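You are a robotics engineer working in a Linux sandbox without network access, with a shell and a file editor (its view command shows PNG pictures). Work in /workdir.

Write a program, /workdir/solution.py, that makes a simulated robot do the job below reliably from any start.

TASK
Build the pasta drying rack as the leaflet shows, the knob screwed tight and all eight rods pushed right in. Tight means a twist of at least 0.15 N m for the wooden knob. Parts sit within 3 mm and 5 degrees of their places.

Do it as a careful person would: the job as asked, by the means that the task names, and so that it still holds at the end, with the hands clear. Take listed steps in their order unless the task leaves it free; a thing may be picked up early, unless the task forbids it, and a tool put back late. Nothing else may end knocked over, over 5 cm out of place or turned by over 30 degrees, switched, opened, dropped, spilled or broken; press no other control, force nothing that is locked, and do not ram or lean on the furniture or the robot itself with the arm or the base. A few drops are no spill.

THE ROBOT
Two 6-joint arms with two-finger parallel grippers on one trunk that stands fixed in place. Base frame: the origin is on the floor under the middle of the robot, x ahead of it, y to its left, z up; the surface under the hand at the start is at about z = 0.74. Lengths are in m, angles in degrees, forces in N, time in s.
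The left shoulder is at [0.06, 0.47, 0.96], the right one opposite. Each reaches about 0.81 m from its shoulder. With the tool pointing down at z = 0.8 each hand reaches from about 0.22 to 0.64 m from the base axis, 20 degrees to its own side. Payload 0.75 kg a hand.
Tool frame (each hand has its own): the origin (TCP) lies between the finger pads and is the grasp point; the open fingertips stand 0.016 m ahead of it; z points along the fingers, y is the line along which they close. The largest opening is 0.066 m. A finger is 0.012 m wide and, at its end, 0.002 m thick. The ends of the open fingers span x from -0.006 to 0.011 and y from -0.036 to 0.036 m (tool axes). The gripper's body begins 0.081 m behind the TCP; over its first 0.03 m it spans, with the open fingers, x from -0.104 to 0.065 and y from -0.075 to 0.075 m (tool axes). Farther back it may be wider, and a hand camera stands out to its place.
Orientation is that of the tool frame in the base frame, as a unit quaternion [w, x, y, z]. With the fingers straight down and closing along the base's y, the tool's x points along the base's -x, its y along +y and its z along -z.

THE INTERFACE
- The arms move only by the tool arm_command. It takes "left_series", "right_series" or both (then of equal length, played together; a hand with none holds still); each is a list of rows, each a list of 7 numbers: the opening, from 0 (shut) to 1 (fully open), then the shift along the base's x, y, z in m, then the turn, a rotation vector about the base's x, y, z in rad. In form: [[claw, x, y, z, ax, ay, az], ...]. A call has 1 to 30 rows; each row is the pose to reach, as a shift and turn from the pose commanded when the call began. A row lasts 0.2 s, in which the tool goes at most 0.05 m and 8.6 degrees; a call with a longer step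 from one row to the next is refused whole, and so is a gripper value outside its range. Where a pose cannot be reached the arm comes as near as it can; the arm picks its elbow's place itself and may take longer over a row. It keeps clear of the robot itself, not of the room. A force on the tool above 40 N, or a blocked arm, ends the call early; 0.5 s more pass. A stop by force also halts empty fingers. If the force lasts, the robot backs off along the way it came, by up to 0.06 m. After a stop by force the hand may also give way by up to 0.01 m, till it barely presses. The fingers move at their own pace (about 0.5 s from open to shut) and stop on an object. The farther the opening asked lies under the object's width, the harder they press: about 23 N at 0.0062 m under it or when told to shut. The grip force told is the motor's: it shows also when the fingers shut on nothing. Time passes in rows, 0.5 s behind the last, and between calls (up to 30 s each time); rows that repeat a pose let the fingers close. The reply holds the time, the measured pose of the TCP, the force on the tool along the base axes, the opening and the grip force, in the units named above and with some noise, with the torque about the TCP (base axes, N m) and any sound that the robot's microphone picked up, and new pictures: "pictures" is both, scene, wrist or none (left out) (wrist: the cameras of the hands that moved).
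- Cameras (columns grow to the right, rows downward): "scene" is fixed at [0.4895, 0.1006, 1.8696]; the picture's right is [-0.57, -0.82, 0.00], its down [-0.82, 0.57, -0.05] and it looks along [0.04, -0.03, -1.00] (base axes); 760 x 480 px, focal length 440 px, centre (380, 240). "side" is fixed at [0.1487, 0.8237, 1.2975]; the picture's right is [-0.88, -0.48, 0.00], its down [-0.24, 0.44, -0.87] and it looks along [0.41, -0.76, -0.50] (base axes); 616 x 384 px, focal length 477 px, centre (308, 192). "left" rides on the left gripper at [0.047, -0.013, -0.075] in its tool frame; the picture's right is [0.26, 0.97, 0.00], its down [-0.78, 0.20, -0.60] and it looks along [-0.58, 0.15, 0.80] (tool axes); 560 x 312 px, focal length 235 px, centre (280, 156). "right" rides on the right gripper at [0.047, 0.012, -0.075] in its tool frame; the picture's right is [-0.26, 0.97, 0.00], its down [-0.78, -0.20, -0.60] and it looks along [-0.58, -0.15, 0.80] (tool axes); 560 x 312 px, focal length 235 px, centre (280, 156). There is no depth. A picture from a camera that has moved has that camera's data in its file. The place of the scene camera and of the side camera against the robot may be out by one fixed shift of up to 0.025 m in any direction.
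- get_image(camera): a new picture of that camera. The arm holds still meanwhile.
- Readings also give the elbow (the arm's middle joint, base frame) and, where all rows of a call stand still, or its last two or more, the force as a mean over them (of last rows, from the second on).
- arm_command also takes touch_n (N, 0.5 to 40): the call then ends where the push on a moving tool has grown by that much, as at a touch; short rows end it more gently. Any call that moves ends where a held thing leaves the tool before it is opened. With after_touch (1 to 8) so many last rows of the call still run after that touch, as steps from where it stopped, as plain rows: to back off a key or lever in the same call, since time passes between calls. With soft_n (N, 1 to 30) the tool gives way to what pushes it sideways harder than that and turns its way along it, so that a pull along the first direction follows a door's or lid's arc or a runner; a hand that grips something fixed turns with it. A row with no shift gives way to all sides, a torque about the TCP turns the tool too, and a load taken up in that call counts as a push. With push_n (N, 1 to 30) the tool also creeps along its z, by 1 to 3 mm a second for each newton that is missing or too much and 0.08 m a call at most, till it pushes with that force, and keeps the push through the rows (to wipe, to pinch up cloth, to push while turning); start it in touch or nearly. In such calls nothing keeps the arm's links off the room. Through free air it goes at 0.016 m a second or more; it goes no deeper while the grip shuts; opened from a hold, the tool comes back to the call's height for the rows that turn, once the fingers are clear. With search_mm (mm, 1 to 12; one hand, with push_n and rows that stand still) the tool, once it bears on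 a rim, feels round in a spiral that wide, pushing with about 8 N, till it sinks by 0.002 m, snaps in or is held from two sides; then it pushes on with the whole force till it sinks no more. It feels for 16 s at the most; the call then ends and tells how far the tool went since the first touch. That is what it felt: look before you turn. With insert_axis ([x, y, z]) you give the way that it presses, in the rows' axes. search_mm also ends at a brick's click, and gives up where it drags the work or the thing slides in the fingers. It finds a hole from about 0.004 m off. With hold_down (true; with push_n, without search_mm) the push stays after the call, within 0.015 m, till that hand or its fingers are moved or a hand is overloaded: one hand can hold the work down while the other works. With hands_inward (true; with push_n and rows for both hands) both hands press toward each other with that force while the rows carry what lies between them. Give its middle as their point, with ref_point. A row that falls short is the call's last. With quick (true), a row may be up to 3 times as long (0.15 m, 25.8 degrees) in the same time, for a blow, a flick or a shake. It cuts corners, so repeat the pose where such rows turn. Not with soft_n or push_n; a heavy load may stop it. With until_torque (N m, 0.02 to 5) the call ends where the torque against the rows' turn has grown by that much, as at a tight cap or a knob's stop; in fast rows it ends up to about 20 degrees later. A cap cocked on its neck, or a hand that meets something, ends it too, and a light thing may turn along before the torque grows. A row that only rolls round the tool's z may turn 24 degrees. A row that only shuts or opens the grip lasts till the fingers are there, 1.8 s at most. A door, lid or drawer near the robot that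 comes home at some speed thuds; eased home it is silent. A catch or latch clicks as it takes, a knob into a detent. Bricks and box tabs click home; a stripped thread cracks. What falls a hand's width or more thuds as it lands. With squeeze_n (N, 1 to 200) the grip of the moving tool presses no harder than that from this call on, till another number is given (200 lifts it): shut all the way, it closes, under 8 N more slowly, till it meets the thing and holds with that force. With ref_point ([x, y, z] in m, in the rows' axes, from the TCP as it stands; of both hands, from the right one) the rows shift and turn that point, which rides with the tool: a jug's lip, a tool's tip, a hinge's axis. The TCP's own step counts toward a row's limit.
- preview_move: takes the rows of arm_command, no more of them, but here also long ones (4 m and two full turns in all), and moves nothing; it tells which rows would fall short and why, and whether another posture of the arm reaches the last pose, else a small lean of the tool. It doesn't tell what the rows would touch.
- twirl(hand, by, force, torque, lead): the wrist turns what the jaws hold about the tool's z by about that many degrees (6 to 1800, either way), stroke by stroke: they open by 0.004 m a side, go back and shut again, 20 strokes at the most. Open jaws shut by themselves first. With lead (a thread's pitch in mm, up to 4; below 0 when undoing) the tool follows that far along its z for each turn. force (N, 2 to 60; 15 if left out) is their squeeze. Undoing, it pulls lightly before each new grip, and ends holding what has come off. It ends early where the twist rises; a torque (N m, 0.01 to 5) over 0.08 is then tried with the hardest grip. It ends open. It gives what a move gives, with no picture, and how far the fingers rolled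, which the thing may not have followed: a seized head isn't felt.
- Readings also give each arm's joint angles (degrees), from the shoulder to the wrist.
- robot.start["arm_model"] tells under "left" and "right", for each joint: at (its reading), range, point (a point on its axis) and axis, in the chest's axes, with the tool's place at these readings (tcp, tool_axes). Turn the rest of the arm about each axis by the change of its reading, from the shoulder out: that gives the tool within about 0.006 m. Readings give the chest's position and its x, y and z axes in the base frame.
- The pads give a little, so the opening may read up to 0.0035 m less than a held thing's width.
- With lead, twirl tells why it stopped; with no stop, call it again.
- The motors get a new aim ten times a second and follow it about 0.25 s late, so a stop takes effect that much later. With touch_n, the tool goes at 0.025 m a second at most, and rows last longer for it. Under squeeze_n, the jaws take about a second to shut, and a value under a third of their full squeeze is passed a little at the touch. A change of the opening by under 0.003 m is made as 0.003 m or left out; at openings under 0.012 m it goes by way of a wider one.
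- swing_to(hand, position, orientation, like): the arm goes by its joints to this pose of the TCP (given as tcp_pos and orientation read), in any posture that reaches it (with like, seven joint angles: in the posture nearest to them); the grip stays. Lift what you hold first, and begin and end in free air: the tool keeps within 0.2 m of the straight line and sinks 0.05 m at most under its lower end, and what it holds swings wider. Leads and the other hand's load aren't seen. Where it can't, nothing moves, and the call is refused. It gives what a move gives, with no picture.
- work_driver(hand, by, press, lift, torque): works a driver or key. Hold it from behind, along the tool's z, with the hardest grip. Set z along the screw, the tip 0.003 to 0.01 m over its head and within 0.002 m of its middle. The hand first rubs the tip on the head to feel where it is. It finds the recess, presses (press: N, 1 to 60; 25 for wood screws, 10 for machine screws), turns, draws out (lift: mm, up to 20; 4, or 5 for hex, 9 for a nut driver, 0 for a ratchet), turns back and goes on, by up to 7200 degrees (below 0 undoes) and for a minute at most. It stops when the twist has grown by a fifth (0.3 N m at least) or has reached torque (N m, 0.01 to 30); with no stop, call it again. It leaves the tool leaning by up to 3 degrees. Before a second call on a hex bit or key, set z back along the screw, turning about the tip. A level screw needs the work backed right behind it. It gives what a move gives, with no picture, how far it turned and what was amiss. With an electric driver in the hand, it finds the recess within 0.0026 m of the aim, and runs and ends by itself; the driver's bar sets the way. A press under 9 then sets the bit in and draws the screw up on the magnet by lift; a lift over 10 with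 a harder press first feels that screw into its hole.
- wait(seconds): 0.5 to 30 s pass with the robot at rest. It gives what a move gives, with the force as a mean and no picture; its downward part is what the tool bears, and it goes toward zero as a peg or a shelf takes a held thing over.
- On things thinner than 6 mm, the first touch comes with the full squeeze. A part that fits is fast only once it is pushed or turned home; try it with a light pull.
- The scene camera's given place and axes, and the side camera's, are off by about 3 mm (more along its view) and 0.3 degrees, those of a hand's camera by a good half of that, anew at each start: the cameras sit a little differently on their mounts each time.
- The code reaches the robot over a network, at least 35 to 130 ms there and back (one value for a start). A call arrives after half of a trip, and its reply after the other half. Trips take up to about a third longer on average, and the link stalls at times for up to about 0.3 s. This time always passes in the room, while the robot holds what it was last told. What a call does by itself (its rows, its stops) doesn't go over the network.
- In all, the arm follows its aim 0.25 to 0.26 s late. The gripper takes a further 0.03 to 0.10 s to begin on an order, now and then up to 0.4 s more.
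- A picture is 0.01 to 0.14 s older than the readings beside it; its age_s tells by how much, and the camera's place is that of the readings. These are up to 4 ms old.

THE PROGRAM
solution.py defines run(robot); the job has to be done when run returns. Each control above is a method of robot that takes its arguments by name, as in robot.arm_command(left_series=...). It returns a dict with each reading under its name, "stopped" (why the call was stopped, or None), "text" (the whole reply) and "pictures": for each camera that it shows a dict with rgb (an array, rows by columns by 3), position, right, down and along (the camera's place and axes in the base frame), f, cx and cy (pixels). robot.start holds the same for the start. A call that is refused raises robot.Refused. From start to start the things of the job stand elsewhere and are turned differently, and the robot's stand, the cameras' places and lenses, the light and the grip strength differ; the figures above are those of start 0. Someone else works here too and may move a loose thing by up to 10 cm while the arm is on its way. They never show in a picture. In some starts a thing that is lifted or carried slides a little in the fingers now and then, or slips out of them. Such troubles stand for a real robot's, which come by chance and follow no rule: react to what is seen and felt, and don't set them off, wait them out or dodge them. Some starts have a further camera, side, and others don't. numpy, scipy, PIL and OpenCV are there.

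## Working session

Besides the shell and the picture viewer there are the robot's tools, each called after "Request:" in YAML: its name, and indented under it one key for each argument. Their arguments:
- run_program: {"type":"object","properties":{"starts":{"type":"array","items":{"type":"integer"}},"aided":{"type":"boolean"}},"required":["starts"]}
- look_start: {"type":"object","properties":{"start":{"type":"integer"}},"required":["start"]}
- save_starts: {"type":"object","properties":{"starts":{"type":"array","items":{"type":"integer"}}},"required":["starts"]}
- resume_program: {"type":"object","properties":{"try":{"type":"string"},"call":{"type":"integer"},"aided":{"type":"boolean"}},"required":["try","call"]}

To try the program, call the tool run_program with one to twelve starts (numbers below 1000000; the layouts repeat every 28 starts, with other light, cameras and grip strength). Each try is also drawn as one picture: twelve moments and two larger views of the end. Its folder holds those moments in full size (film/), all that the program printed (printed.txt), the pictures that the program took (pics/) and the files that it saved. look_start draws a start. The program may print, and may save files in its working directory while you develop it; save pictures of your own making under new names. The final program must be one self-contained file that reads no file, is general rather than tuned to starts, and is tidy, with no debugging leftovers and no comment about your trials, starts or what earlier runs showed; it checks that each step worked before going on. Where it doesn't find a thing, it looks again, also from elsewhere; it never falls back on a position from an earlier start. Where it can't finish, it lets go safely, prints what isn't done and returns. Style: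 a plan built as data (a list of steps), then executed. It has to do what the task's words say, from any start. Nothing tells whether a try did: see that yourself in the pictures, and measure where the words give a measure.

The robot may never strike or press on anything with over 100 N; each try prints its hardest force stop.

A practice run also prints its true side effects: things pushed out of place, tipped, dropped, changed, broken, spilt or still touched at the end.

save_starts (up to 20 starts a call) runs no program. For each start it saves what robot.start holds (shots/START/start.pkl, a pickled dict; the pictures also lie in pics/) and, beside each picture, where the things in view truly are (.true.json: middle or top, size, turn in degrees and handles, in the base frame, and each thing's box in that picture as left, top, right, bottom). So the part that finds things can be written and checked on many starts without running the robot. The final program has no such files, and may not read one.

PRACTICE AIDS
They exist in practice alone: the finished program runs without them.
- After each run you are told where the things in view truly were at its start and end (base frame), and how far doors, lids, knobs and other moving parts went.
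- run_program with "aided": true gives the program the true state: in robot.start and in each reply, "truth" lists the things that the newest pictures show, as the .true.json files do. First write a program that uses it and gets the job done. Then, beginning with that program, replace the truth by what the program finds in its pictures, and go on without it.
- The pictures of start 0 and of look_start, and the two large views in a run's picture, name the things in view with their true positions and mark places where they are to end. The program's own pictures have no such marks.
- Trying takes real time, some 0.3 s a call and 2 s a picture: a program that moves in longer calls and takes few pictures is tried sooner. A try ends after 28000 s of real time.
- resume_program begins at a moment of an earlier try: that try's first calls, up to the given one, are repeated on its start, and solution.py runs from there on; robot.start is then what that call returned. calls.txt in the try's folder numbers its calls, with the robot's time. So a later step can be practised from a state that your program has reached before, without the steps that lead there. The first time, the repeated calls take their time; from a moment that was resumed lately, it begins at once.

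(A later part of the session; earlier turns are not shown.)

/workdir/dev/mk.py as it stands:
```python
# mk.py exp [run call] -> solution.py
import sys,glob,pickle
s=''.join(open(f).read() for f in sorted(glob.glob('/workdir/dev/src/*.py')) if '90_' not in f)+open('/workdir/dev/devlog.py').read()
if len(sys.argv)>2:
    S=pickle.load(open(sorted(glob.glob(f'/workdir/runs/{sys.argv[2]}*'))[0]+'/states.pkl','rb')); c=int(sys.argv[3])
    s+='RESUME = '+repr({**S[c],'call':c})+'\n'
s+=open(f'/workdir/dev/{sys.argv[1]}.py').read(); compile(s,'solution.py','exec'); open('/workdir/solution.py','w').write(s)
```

```bash
cd /workdir; rm -rf dev/src_035; cp -r dev/src dev/src_035; python3 dev/mk.py drop; wc -l solution.py
```

```text
2652 solution.py
```

Request:
run_program:
  starts: [224,225,226,227,228,229,230,231,232,233,234,235]
  aided: true

```text
start 224: the program ran to its end; ended at 1374 s after 596 calls; force stops 0; side effects: sp sleeve is still touched; picture: runs/035_start224/film.png
truly, at the start (base frame, m): marble foot middle [0.481, 0.09, 0.752], turned 59.0 degrees; square post middle [0.816, 0.268, 0.886], turned -117.0 degrees; pale hub middle [0.668, 0.109, 0.753], turned -173.0 degrees; green spacer middle [0.557, -0.363, 0.751], turned 119.0 degrees; dark hub middle [0.697, 0.429, 0.753], turned -40.0 degrees; rod middle [0.529, 0.435, 0.76], turned -93.0 degrees; rod middle [0.527, 0.395, 0.76], turned -93.0 degrees; rod middle [0.525, 0.355, 0.76], turned -93.0 degrees; rod middle [0.523, 0.315, 0.76], turned -93.0 degrees; rod middle [0.559, -0.163, 0.76], turned -113.0 degrees; rod middle [0.544, -0.2, 0.76], turned -113.0 degrees; rod middle [0.528, -0.237, 0.76], turned -113.0 degrees; rod middle [0.513, -0.274, 0.76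], turned -113.0 degrees; wooden knob middle [0.765, -0.37, 0.755], turned -179.0 degrees; rod rest middle [0.536, -0.218, 0.749], turned -113.0 degrees; rod rest middle [0.526, 0.375, 0.749], turned -93.0 degrees
truly, at the end (base frame, m): marble foot middle [0.327, 0.079, 0.752], turned 59.0 degrees; square post middle [0.327, 0.078, 0.88], turned 149.0 degrees; pale hub middle [0.327, 0.078, 0.942], turned 148.0 degrees; green spacer middle [0.278, -0.514, 1.073], turned -16.0 degrees; dark hub middle [0.697, 0.429, 0.753], turned -40.0 degrees; rod middle [0.529, 0.435, 0.76], turned -93.0 degrees; rod middle [0.527, 0.395, 0.76], turned -93.0 degrees; rod middle [0.525, 0.355, 0.76], turned -93.0 degrees; rod middle [0.523, 0.315, 0.76], turned -93.0 degrees; rod middle [0.559, -0.163, 0.76], turned -113.0 degrees; rod middle [0.544, -0.2, 0.76], turned -113.0 degrees; rod middle [0.528, -0.237, 0.76], turned -113.0 degrees; rod middle [0.513, -0.274, 0.76], turned -113.0 degrees; wooden knob middle [0.765, -0.37, 0.755], turned -179.0 degrees; rod rest middle [0.526, 0.375, 0.749], turned -93.0 degrees
Stopped: there is no place to put the spacer down. Not done: slide the spacer onto the post; slide the dark hub onto the post; set the knob on the post; screw the knob tight.

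start 225: the program ran to its end; ended at 1247 s after 552 calls; force stops 0; side effects: sp knob is still touched; picture: runs/035_start225/film.png
truly, at the start (base frame, m): marble foot middle [0.53, 0.115, 0.752], turned 89.0 degrees; square post middle [0.706, 0.257, 0.886], turned -73.0 degrees; pale hub middle [0.519, -0.107, 0.753], turned 54.0 degrees; green spacer middle [0.563, -0.26, 0.751], turned 4.0 degrees; dark hub middle [0.582, 0.349, 0.753], turned -105.0 degrees; rod middle [0.41, 0.355, 0.76], turned -81.0 degrees; rod middle [0.416, 0.315, 0.76], turned -81.0 degrees; rod middle [0.422, 0.276, 0.76], turned -81.0 degrees; rod middle [0.428, 0.236, 0.76], turned -81.0 degrees; rod middle [0.392, -0.238, 0.76], turned -108.0 degrees; rod middle [0.38, -0.276, 0.76], turned -108.0 degrees; rod middle [0.368, -0.314, 0.76], turned -108.0 degrees; rod middle [0.356, -0.352, 0.76], turned -108.0 degrees; wooden knob middle [0.683, -0.497, 0.755], turned -16.0 degrees; rod rest middle [0.374, -0.295, 0.749], turned -108.0 degrees; rod rest middle [0.419, 0.296, 0.749], turned -81.0 degrees
truly, at the end (base frame, m): marble foot middle [0.306, 0.065, 0.752], turned 85.0 degrees; square post middle [0.306, 0.065, 0.88], turned -4.0 degrees; pale hub middle [0.306, 0.065, 0.942], turned 175.0 degrees; green spacer middle [0.306, 0.065, 0.966], turned -94.0 degrees; dark hub middle [0.306, 0.065, 0.99], turned 41.0 degrees; rod middle [0.41, 0.355, 0.76], turned -81.0 degrees; rod middle [0.416, 0.315, 0.76], turned -81.0 degrees; rod middle [0.422, 0.276, 0.76], turned -81.0 degrees; rod middle [0.428, 0.236, 0.76], turned -81.0 degrees; rod middle [0.392, -0.238, 0.76], turned -108.0 degrees; rod middle [0.38, -0.276, 0.76], turned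 -108.0 degrees; rod middle [0.368, -0.314, 0.76], turned -108.0 degrees; rod middle [0.356, -0.352, 0.76], turned -108.0 degrees; wooden knob middle [0.276, -0.519, 1.07], turned -81.0 degrees; rod rest middle [0.374, -0.295, 0.749], turned -108.0 degrees; rod rest middle [0.419, 0.296, 0.749], turned -81.0 degrees
Stopped: there is no place to put the knob down. Not done: set the knob on the post; screw the knob tight.

start 226: the program ran to its end; ended at 1162 s after 544 calls; force stops 0; side effects: none; picture: runs/035_start226/film.png
truly, at the start (base frame, m): marble foot middle [0.376, 0.097, 0.752], turned 90.0 degrees; square post middle [0.789, 0.275, 0.886], turned -80.0 degrees; pale hub middle [0.541, 0.069, 0.753], turned 116.0 degrees; green spacer middle [0.643, -0.374, 0.751], turned 167.0 degrees; dark hub middle [0.522, 0.426, 0.753], turned -30.0 degrees; rod middle [0.442, 0.331, 0.76], turned -94.0 degrees; rod middle [0.44, 0.291, 0.76], turned -94.0 degrees; rod middle [0.437, 0.251, 0.76], turned -94.0 degrees; rod middle [0.434, 0.211, 0.76], turned -94.0 degrees; rod middle [0.48, -0.184, 0.76], turned -103.0 degrees; rod middle [0.47, -0.223, 0.76], turned -103.0 degrees; rod middle [0.461, -0.262, 0.76], turned -103.0 degrees; rod middle [0.452, -0.301, 0.76], turned -103.0 degrees; wooden knob middle [0.771, -0.317, 0.755], turned -101.0 degrees; rod rest middle [0.438, 0.271, 0.749], turned -94.0 degrees; rod rest middle [0.466, -0.242, 0.749], turned -103.0 degrees
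truly, at the end (base frame, m): marble foot middle [0.376, 0.097, 0.752], turned 90.0 degrees; square post middle [0.376, 0.097, 0.88], turned -91.0 degrees; pale hub middle [0.377, 0.097, 0.942], turned 177.0 degrees; green spacer middle [0.376, 0.097, 0.966], turned 178.0 degrees; dark hub middle [0.377, 0.097, 0.99], turned -47.0 degrees; rod middle [0.442, 0.331, 0.76], turned -94.0 degrees; rod middle [0.44, 0.291, 0.76], turned -94.0 degrees; rod middle [0.437, 0.251, 0.76], turned -94.0 degrees; rod middle [0.434, 0.211, 0.76], turned -94.0 degrees; rod middle [0.48, -0.184, 0.76], turned -103.0 degrees; rod middle [0.47, -0.223, 0.76], turned -103.0 degrees; rod middle [0.461, -0.262, 0.76], turned -103.0 degrees; rod middle [0.452, -0.301, 0.76], turned -103.0 degrees; wooden knob middle [0.376, 0.097, 1.018], turned -98.0 degrees; rod rest middle [0.438, 0.271, 0.749], turned -94.0 degrees
The rack is built.

start 227: the program ran to its end; ended at 1490 s after 658 calls; force stops 0; side effects: none; picture: runs/035_start227/film.png
truly, at the start (base frame, m): marble foot middle [0.565, 0.003, 0.752], turned 44.0 degrees; square post middle [0.641, 0.238, 0.886], turned -85.0 degrees; pale hub middle [0.498, -0.156, 0.753], turned -96.0 degrees; green spacer middle [0.405, -0.161, 0.751], turned -121.0 degrees; dark hub middle [0.463, 0.453, 0.753], turned -73.0 degrees; rod middle [0.393, 0.306, 0.76], turned -92.0 degrees; rod middle [0.391, 0.266, 0.76], turned -92.0 degrees; rod middle [0.39, 0.226, 0.76], turned -92.0 degrees; rod middle [0.389, 0.186, 0.76], turned -92.0 degrees; rod middle [0.526, -0.274, 0.76], turned -80.0 degrees; rod middle [0.533, -0.314, 0.76], turned -80.0 degrees; rod middle [0.541, -0.353, 0.76], turned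 -80.0 degrees; rod middle [0.548, -0.392, 0.76], turned -80.0 degrees; wooden knob middle [0.701, -0.498, 0.755], turned 122.0 degrees; rod rest middle [0.537, -0.333, 0.749], turned -80.0 degrees; rod rest middle [0.391, 0.246, 0.749], turned -92.0 degrees
truly, at the end (base frame, m): marble foot middle [0.339, -0.086, 0.752], turned 67.0 degrees; square post middle [0.339, -0.086, 0.88], turned 156.0 degrees; pale hub middle [0.339, -0.086, 0.942], turned -116.0 degrees; green spacer middle [0.339, -0.085, 0.966], turned 155.0 degrees; dark hub middle [0.339, -0.086, 0.99], turned 110.0 degrees; rod middle [0.393, 0.306, 0.76], turned -92.0 degrees; rod middle [0.391, 0.266, 0.76], turned -92.0 degrees; rod middle [0.39, 0.226, 0.76], turned -92.0 degrees; rod middle [0.389, 0.186, 0.76], turned -92.0 degrees; rod middle [0.526, -0.274, 0.76], turned -80.0 degrees; rod middle [0.533, -0.314, 0.76], turned -80.0 degrees; rod middle [0.541, -0.353, 0.76], turned -80.0 degrees; rod middle [0.548, -0.392, 0.76], turned -80.0 degrees; wooden knob middle [0.339, -0.086, 1.018], turned -145.0 degrees; rod rest middle [0.391, 0.246, 0.749], turned -92.0 degrees
The rack is built.

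start 228: the program ran to its end; ended at 2002 s after 653 calls; force stops 0; side effects: sp knob on the floor; picture: runs/035_start228/film.png
truly, at the start (base frame, m): marble foot middle [0.531, -0.014, 0.752], turned 7.0 degrees; square post middle [0.638, 0.296, 0.886], turned -91.0 degrees; pale hub middle [0.608, -0.23, 0.753], turned 36.0 degrees; green spacer middle [0.545, -0.327, 0.751], turned -60.0 degrees; dark hub middle [0.671, 0.164, 0.753], turned -64.0 degrees; rod middle [0.463, 0.28, 0.76], turned -92.0 degrees; rod middle [0.462, 0.24, 0.76], turned -92.0 degrees; rod middle [0.46, 0.2, 0.76], turned -92.0 degrees; rod middle [0.458, 0.16, 0.76], turned -92.0 degrees; rod middle [0.411, -0.182, 0.76], turned -85.0 degrees; rod middle [0.415, -0.222, 0.76], turned -85.0 degrees; rod middle [0.418, -0.262, 0.76], turned -85.0 degrees; rod middle [0.421, -0.302, 0.76], turned -85.0 degrees; wooden knob middle [0.515, -0.528, 0.755], turned -64.0 degrees; rod rest middle [0.461, 0.22, 0.749], turned -92.0 degrees; rod rest middle [0.416, -0.242, 0.749], turned -85.0 degrees
truly, at the end (base frame, m): marble foot middle [0.315, -0.075, 0.752], turned -10.0 degrees; square post middle [0.315, -0.075, 0.88], turned 170.0 degrees; pale hub middle [0.315, -0.076, 0.942], turned -10.0 degrees; green spacer middle [0.315, -0.076, 0.966], turned -10.0 degrees; dark hub middle [0.315, -0.075, 0.99], turned -55.0 degrees; rod middle [0.463, 0.28, 0.76], turned -92.0 degrees; rod middle [0.462, 0.24, 0.76], turned -92.0 degrees; rod middle [0.46, 0.2, 0.76], turned -92.0 degrees; rod middle [0.458, 0.16, 0.76], turned -92.0 degrees; rod middle [0.411, -0.182, 0.76], turned -85.0 degrees; rod middle [0.415, -0.222, 0.76], turned -85.0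 degrees; rod middle [0.418, -0.262, 0.76], turned -85.0 degrees; rod middle [0.419, -0.302, 0.76], turned -85.0 degrees; wooden knob middle [0.167, 0.7, 0.016], turned -138.0 degrees
Stopped: the knob is nowhere to be seen. Not done: set the knob on the post; screw the knob tight.

start 229: the program ran to its end; ended at 948 s after 455 calls; force stops 0; side effects: none; picture: runs/035_start229/film.png
truly, at the start (base frame, m): marble foot middle [0.553, 0.022, 0.752], turned 53.0 degrees; square post middle [0.77, 0.15, 0.886], turned -97.0 degrees; pale hub middle [0.41, -0.186, 0.753], turned 81.0 degrees; green spacer middle [0.513, -0.135, 0.751], turned 25.0 degrees; dark hub middle [0.738, 0.307, 0.753], turned -80.0 degrees; rod middle [0.53, 0.31, 0.76], turned -66.0 degrees; rod middle [0.546, 0.273, 0.76], turned -66.0 degrees; rod middle [0.562, 0.236, 0.76], turned -66.0 degrees; rod middle [0.578, 0.2, 0.76], turned -66.0 degrees; rod middle [0.616, -0.222, 0.76], turned -98.0 degrees; rod middle [0.611, -0.262, 0.76], turned -98.0 degrees; rod middle [0.605, -0.302, 0.76], turned -98.0 degrees; rod middle [0.6, -0.341, 0.76], turned -98.0 degrees; wooden knob middle [0.715, -0.446, 0.755], turned -102.0 degrees; rod rest middle [0.608, -0.282, 0.749], turned -98.0 degrees; rod rest middle [0.554, 0.255, 0.749], turned -66.0 degrees
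truly, at the end (base frame, m): marble foot middle [0.355, 0.09, 0.752], turned 81.0 degrees; square post middle [0.355, 0.09, 0.88], turned 171.0 degrees; pale hub middle [0.355, 0.089, 0.942], turned 81.0 degrees; green spacer middle [0.355, 0.09, 0.966], turned 81.0 degrees; dark hub middle [0.355, 0.09, 0.99], turned -53.0 degrees; rod middle [0.53, 0.31, 0.76], turned -66.0 degrees; rod middle [0.546, 0.273, 0.76], turned -66.0 degrees; rod middle [0.562, 0.236, 0.76], turned -66.0 degrees; rod middle [0.578, 0.2, 0.76], turned -66.0 degrees; rod middle [0.616, -0.222, 0.76], turned -98.0 degrees; rod middle [0.611, -0.262, 0.76], turned -98.0 degrees; rod middle [0.605, -0.302, 0.76], turned -98.0 degrees; rod middle [0.6, -0.341, 0.76], turned -98.0 degrees; wooden knob middle [0.825, -0.447, 0.755], turned -93.0 degrees
Stopped: the knob is out of reach. Not done: set the knob on the post; screw the knob tight.

start 230: the program ran to its end; ended at 2278 s after 775 calls; force stops 0; side effects: sp knob on the floor; picture: runs/035_start230/film.png
truly, at the start (base frame, m): marble foot middle [0.383, -0.108, 0.752], turned -178.0 degrees; square post middle [0.671, 0.243, 0.886], turned -117.0 degrees; pale hub middle [0.628, -0.408, 0.753], turned 89.0 degrees; green spacer middle [0.593, -0.167, 0.751], turned 148.0 degrees; dark hub middle [0.656, 0.352, 0.753], turned -95.0 degrees; rod middle [0.344, 0.192, 0.76], turned -76.0 degrees; rod middle [0.354, 0.153, 0.76], turned -76.0 degrees; rod middle [0.364, 0.114, 0.76], turned -76.0 degrees; rod middle [0.374, 0.076, 0.76], turned -76.0 degrees; rod middle [0.466, -0.255, 0.76], turned -97.0 degrees; rod middle [0.461, -0.295, 0.76], turned -97.0 degrees; rod middle [0.456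, -0.335, 0.76], turned -97.0 degrees; rod middle [0.451, -0.374, 0.76], turned -97.0 degrees; wooden knob middle [0.682, -0.478, 0.755], turned 134.0 degrees; rod rest middle [0.359, 0.134, 0.749], turned -76.0 degrees; rod rest middle [0.459, -0.315, 0.749], turned -97.0 degrees
truly, at the end (base frame, m): marble foot middle [0.383, -0.108, 0.752], turned -178.0 degrees; square post middle [0.383, -0.108, 0.88], turned -179.0 degrees; pale hub middle [0.383, -0.108, 0.942], turned 1.0 degrees; green spacer middle [0.384, -0.108, 0.966], turned 91.0 degrees; dark hub middle [0.383, -0.108, 0.99], turned -134.0 degrees; rod middle [0.344, 0.192, 0.76], turned -76.0 degrees; rod middle [0.354, 0.153, 0.76], turned -76.0 degrees; rod middle [0.364, 0.114, 0.76], turned -76.0 degrees; rod middle [0.374, 0.076, 0.76], turned -76.0 degrees; rod middle [0.466, -0.255, 0.76], turned -97.0 degrees; rod middle [0.461, -0.295, 0.76], turned -97.0 degrees; rod middle [0.456, -0.335, 0.76], turned -97.0 degrees; rod middle [0.451, -0.374, 0.76], turned -97.0 degrees; wooden knob middle [0.532, -1.659, 0.016], turned 127.0 degrees; rod rest middle [0.459, -0.315, 0.749], turned -97.0 degrees
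Stopped: the knob is nowhere to be seen. Not done: set the knob on the post; screw the knob tight.

start 231: the program ran to its end; ended at 1438 s after 603 calls; force stops 0; side effects: none; picture: runs/035_start231/film.png
truly, at the start (base frame, m): marble foot middle [0.586, 0.157, 0.752], turned 70.0 degrees; square post middle [0.656, 0.318, 0.886], turned -90.0 degrees; pale hub middle [0.605, -0.054, 0.753], turned 156.0 degrees; green spacer middle [0.456, -0.051, 0.751], turned 23.0 degrees; dark hub middle [0.701, 0.554, 0.753], turned -33.0 degrees; rod middle [0.428, 0.425, 0.76], turned -58.0 degrees; rod middle [0.45, 0.392, 0.76], turned -58.0 degrees; rod middle [0.471, 0.358, 0.76], turned -58.0 degrees; rod middle [0.492, 0.324, 0.76], turned -58.0 degrees; rod middle [0.431, -0.171, 0.76], turned -115.0 degrees; rod middle [0.415, -0.207, 0.76], turned -115.0 degrees; rod middle [0.398, -0.243, 0.76], turned -115.0 degrees; rod middle [0.381, -0.279, 0.76], turned -115.0 degrees; wooden knob middle [0.664, -0.16, 0.755], turned -69.0 degrees; rod rest middle [0.46, 0.375, 0.749], turned -58.0 degrees; rod rest middle [0.406, -0.225, 0.749], turned -115.0 degrees
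truly, at the end (base frame, m): marble foot middle [0.32, 0.078, 0.752], turned 76.0 degrees; square post middle [0.32, 0.078, 0.88], turned -105.0 degrees; pale hub middle [0.32, 0.078, 0.942], turned 165.0 degrees; green spacer middle [0.32, 0.078, 0.966], turned -17.0 degrees; dark hub middle [0.32, 0.078, 0.99], turned -60.0 degrees; rod middle [0.428, 0.425, 0.76], turned -58.0 degrees; rod middle [0.45, 0.392, 0.76], turned -58.0 degrees; rod middle [0.471, 0.358, 0.76], turned -58.0 degrees; rod middle [0.492, 0.324, 0.76], turned -58.0 degrees; rod middle [0.431, -0.17, 0.76], turned -115.0 degrees; rod middle [0.415, -0.207, 0.76], turned -115.0 degrees; rod middle [0.398, -0.243, 0.76], turned -115.0 degrees; rod middle [0.381, -0.279, 0.76], turned -115.0 degrees; wooden knob middle [0.32, 0.078, 1.018], turned -130.0 degrees; rod rest middle [0.46, 0.375, 0.749], turned -58.0 degrees
The rack is built.

start 232: the program ran to its end; ended at 2824 s after 1164 calls; force stops 0; side effects: none; picture: runs/035_start232/film.png
truly, at the start (base frame, m): marble foot middle [0.531, 0.158, 0.752], turned -106.0 degrees; square post middle [0.666, 0.385, 0.886], turned -95.0 degrees; pale hub middle [0.577, -0.175, 0.753], turned -24.0 degrees; green spacer middle [0.615, -0.323, 0.751], turned -69.0 degrees; dark hub middle [0.662, 0.516, 0.753], turned 111.0 degrees; rod middle [0.485, 0.441, 0.76], turned -87.0 degrees; rod middle [0.487, 0.401, 0.76], turned -87.0 degrees; rod middle [0.489, 0.361, 0.76], turned -87.0 degrees; rod middle [0.491, 0.321, 0.76], turned -87.0 degrees; rod middle [0.377, -0.118, 0.76], turned -78.0 degrees; rod middle [0.386, -0.157, 0.76], turned -78.0 degrees; rod middle [0.394, -0.196, 0.76], turned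 -78.0 degrees; rod middle [0.402, -0.236, 0.76], turned -78.0 degrees; wooden knob middle [0.672, -0.299, 0.755], turned 126.0 degrees; rod rest middle [0.39, -0.177, 0.749], turned -78.0 degrees; rod rest middle [0.488, 0.381, 0.749], turned -87.0 degrees
truly, at the end (base frame, m): 
Stopped: the spacer cannot be held in a way that suits its place. Not done: slide the spacer onto the post; slide the dark hub onto the post; set the knob on the post; screw the knob tight.

start 233: the program ran to its end; ended at 1409 s after 644 calls; force stops 0; side effects: none; picture: runs/035_start233/film.png
truly, at the start (base frame, m): marble foot middle [0.454, -0.051, 0.752], turned 102.0 degrees; square post middle [0.563, 0.15, 0.886], turned -54.0 degrees; pale hub middle [0.646, -0.094, 0.753], turned 31.0 degrees; green spacer middle [0.679, -0.224, 0.751], turned -105.0 degrees; dark hub middle [0.675, 0.154, 0.753], turned -96.0 degrees; rod middle [0.442, 0.395, 0.76], turned -93.0 degrees; rod middle [0.44, 0.355, 0.76], turned -93.0 degrees; rod middle [0.438, 0.315, 0.76], turned -93.0 degrees; rod middle [0.435, 0.275, 0.76], turned -93.0 degrees; rod middle [0.418, -0.202, 0.76], turned -69.0 degrees; rod middle [0.432, -0.24, 0.76], turned -69.0 degrees; rod middle [0.446, -0.277, 0.76], turned -69.0 degrees; rod middle [0.461, -0.314, 0.76], turned -69.0 degrees; wooden knob middle [0.646, -0.428, 0.755], turned -55.0 degrees; rod rest middle [0.439, -0.258, 0.749], turned -69.0 degrees; post holder middle [0.563, 0.15, 0.755], turned -54.0 degrees
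truly, at the end (base frame, m): marble foot middle [0.317, 0.069, 0.752], turned 100.0 degrees; square post middle [0.317, 0.069, 0.88], turned -81.0 degrees; pale hub middle [0.317, 0.069, 0.942], turned 97.0 degrees; green spacer middle [0.317, 0.069, 0.966], turned -82.0 degrees; dark hub middle [0.317, 0.07, 0.99], turned -127.0 degrees; rod middle [0.442, 0.395, 0.76], turned -93.0 degrees; rod middle [0.44, 0.355, 0.76], turned -93.0 degrees; rod middle [0.438, 0.315, 0.76], turned -93.0 degrees; rod middle [0.435, 0.275, 0.76], turned -93.0 degrees; rod middle [0.418, -0.202, 0.76], turned -69.0 degrees; rod middle [0.432, -0.24, 0.76], turned -69.0 degrees; rod middle [0.446, -0.277, 0.76], turned -69.0 degrees; rod middle [0.461, -0.314, 0.76], turned -69.0 degrees; wooden knob middle [0.317, 0.069, 1.018], turned -163.0 degrees; rod rest middle [0.439, 0.335, 0.749], turned -93.0 degrees
The rack is built.

start 234: the program ran to its end; ended at 1407 s after 644 calls; force stops 0; side effects: none; picture: runs/035_start234/film.png
truly, at the start (base frame, m): marble foot middle [0.506, 0.003, 0.752], turned 2.0 degrees; square post middle [0.716, 0.16, 0.886], turned -76.0 degrees; pale hub middle [0.534, -0.144, 0.753], turned 9.0 degrees; green spacer middle [0.626, -0.103, 0.751], turned -174.0 degrees; dark hub middle [0.579, 0.181, 0.753], turned 166.0 degrees; rod middle [0.407, 0.342, 0.76], turned -91.0 degrees; rod middle [0.406, 0.302, 0.76], turned -91.0 degrees; rod middle [0.405, 0.262, 0.76], turned -91.0 degrees; rod middle [0.404, 0.222, 0.76], turned -91.0 degrees; rod middle [0.488, -0.27, 0.76], turned -94.0 degrees; rod middle [0.485, -0.31, 0.76], turned -94.0 degrees; rod middle [0.482, -0.35, 0.76], turned -94.0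 degrees; rod middle [0.479, -0.39, 0.76], turned -94.0 degrees; wooden knob middle [0.63, -0.369, 0.755], turned -165.0 degrees; rod rest middle [0.406, 0.282, 0.749], turned -91.0 degrees; rod rest middle [0.483, -0.33, 0.749], turned -94.0 degrees
truly, at the end (base frame, m): marble foot middle [0.3, -0.065, 0.752], turned -14.0 degrees; square post middle [0.3, -0.065, 0.88], turned 75.0 degrees; pale hub middle [0.3, -0.065, 0.942], turned -105.0 degrees; green spacer middle [0.3, -0.065, 0.966], turned -15.0 degrees; dark hub middle [0.3, -0.065, 0.99], turned 120.0 degrees; rod middle [0.407, 0.342, 0.76], turned -91.0 degrees; rod middle [0.406, 0.302, 0.76], turned -91.0 degrees; rod middle [0.405, 0.262, 0.76], turned -91.0 degrees; rod middle [0.404, 0.222, 0.76], turned -91.0 degrees; rod middle [0.488, -0.27, 0.76], turned -94.0 degrees; rod middle [0.485, -0.31, 0.76], turned -94.0 degrees; rod middle [0.482, -0.35, 0.76], turned -94.0 degrees; rod middle [0.479, -0.39, 0.76], turned -94.0 degrees; wooden knob middle [0.3, -0.065, 1.018], turned -151.0 degrees; rod rest middle [0.406, 0.282, 0.749], turned -91.0 degrees; rod rest middle [0.483, -0.33, 0.749], turned -94.0 degrees
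The rack is built.

start 235: the program ran to its end; ended at 1448 s after 671 calls; force stops 0; side effects: none; picture: runs/035_start235/film.png
truly, at the start (base frame, m): marble foot middle [0.579, 0.044, 0.752], turned 50.0 degrees; square post middle [0.722, 0.268, 0.886], turned -78.0 degrees; pale hub middle [0.628, -0.155, 0.753], turned 22.0 degrees; green spacer middle [0.617, -0.242, 0.751], turned -130.0 degrees; dark hub middle [0.712, 0.371, 0.753], turned 5.0 degrees; rod middle [0.511, 0.337, 0.76], turned -117.0 degrees; rod middle [0.493, 0.301, 0.76], turned -117.0 degrees; rod middle [0.475, 0.266, 0.76], turned -117.0 degrees; rod middle [0.457, 0.23, 0.76], turned -117.0 degrees; rod middle [0.42, -0.22, 0.76], turned -94.0 degrees; rod middle [0.417, -0.26, 0.76], turned -94.0 degrees; rod middle [0.415, -0.3, 0.76], turned -94.0 degrees; rod middle [0.412, -0.34, 0.76], turned -94.0 degrees; wooden knob middle [0.503, -0.442, 0.755], turned 60.0 degrees; rod rest middle [0.416, -0.28, 0.749], turned -94.0 degrees; rod rest middle [0.484, 0.283, 0.749], turned -117.0 degrees
truly, at the end (base frame, m): marble foot middle [0.336, 0.088, 0.752], turned 42.0 degrees; square post middle [0.336, 0.088, 0.88], turned 131.0 degrees; pale hub middle [0.336, 0.088, 0.942], turned 40.0 degrees; green spacer middle [0.336, 0.088, 0.966], turned -139.0 degrees; dark hub middle [0.336, 0.088, 0.99], turned -4.0 degrees; rod middle [0.511, 0.337, 0.76], turned -117.0 degrees; rod middle [0.493, 0.301, 0.76], turned -117.0 degrees; rod middle [0.475, 0.266, 0.76], turned -117.0 degrees; rod middle [0.457, 0.23, 0.76], turned -117.0 degrees; rod middle [0.42, -0.22, 0.76], turned -94.0 degrees; rod middle [0.417, -0.26, 0.76], turned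 -94.0 degrees; rod middle [0.415, -0.3, 0.76], turned -94.0 degrees; rod middle [0.412, -0.34, 0.76], turned -94.0 degrees; wooden knob middle [0.336, 0.088, 1.018], turned 124.0 degrees; rod rest middle [0.416, -0.28, 0.749], turned -94.0 degrees
The rack is built.
```

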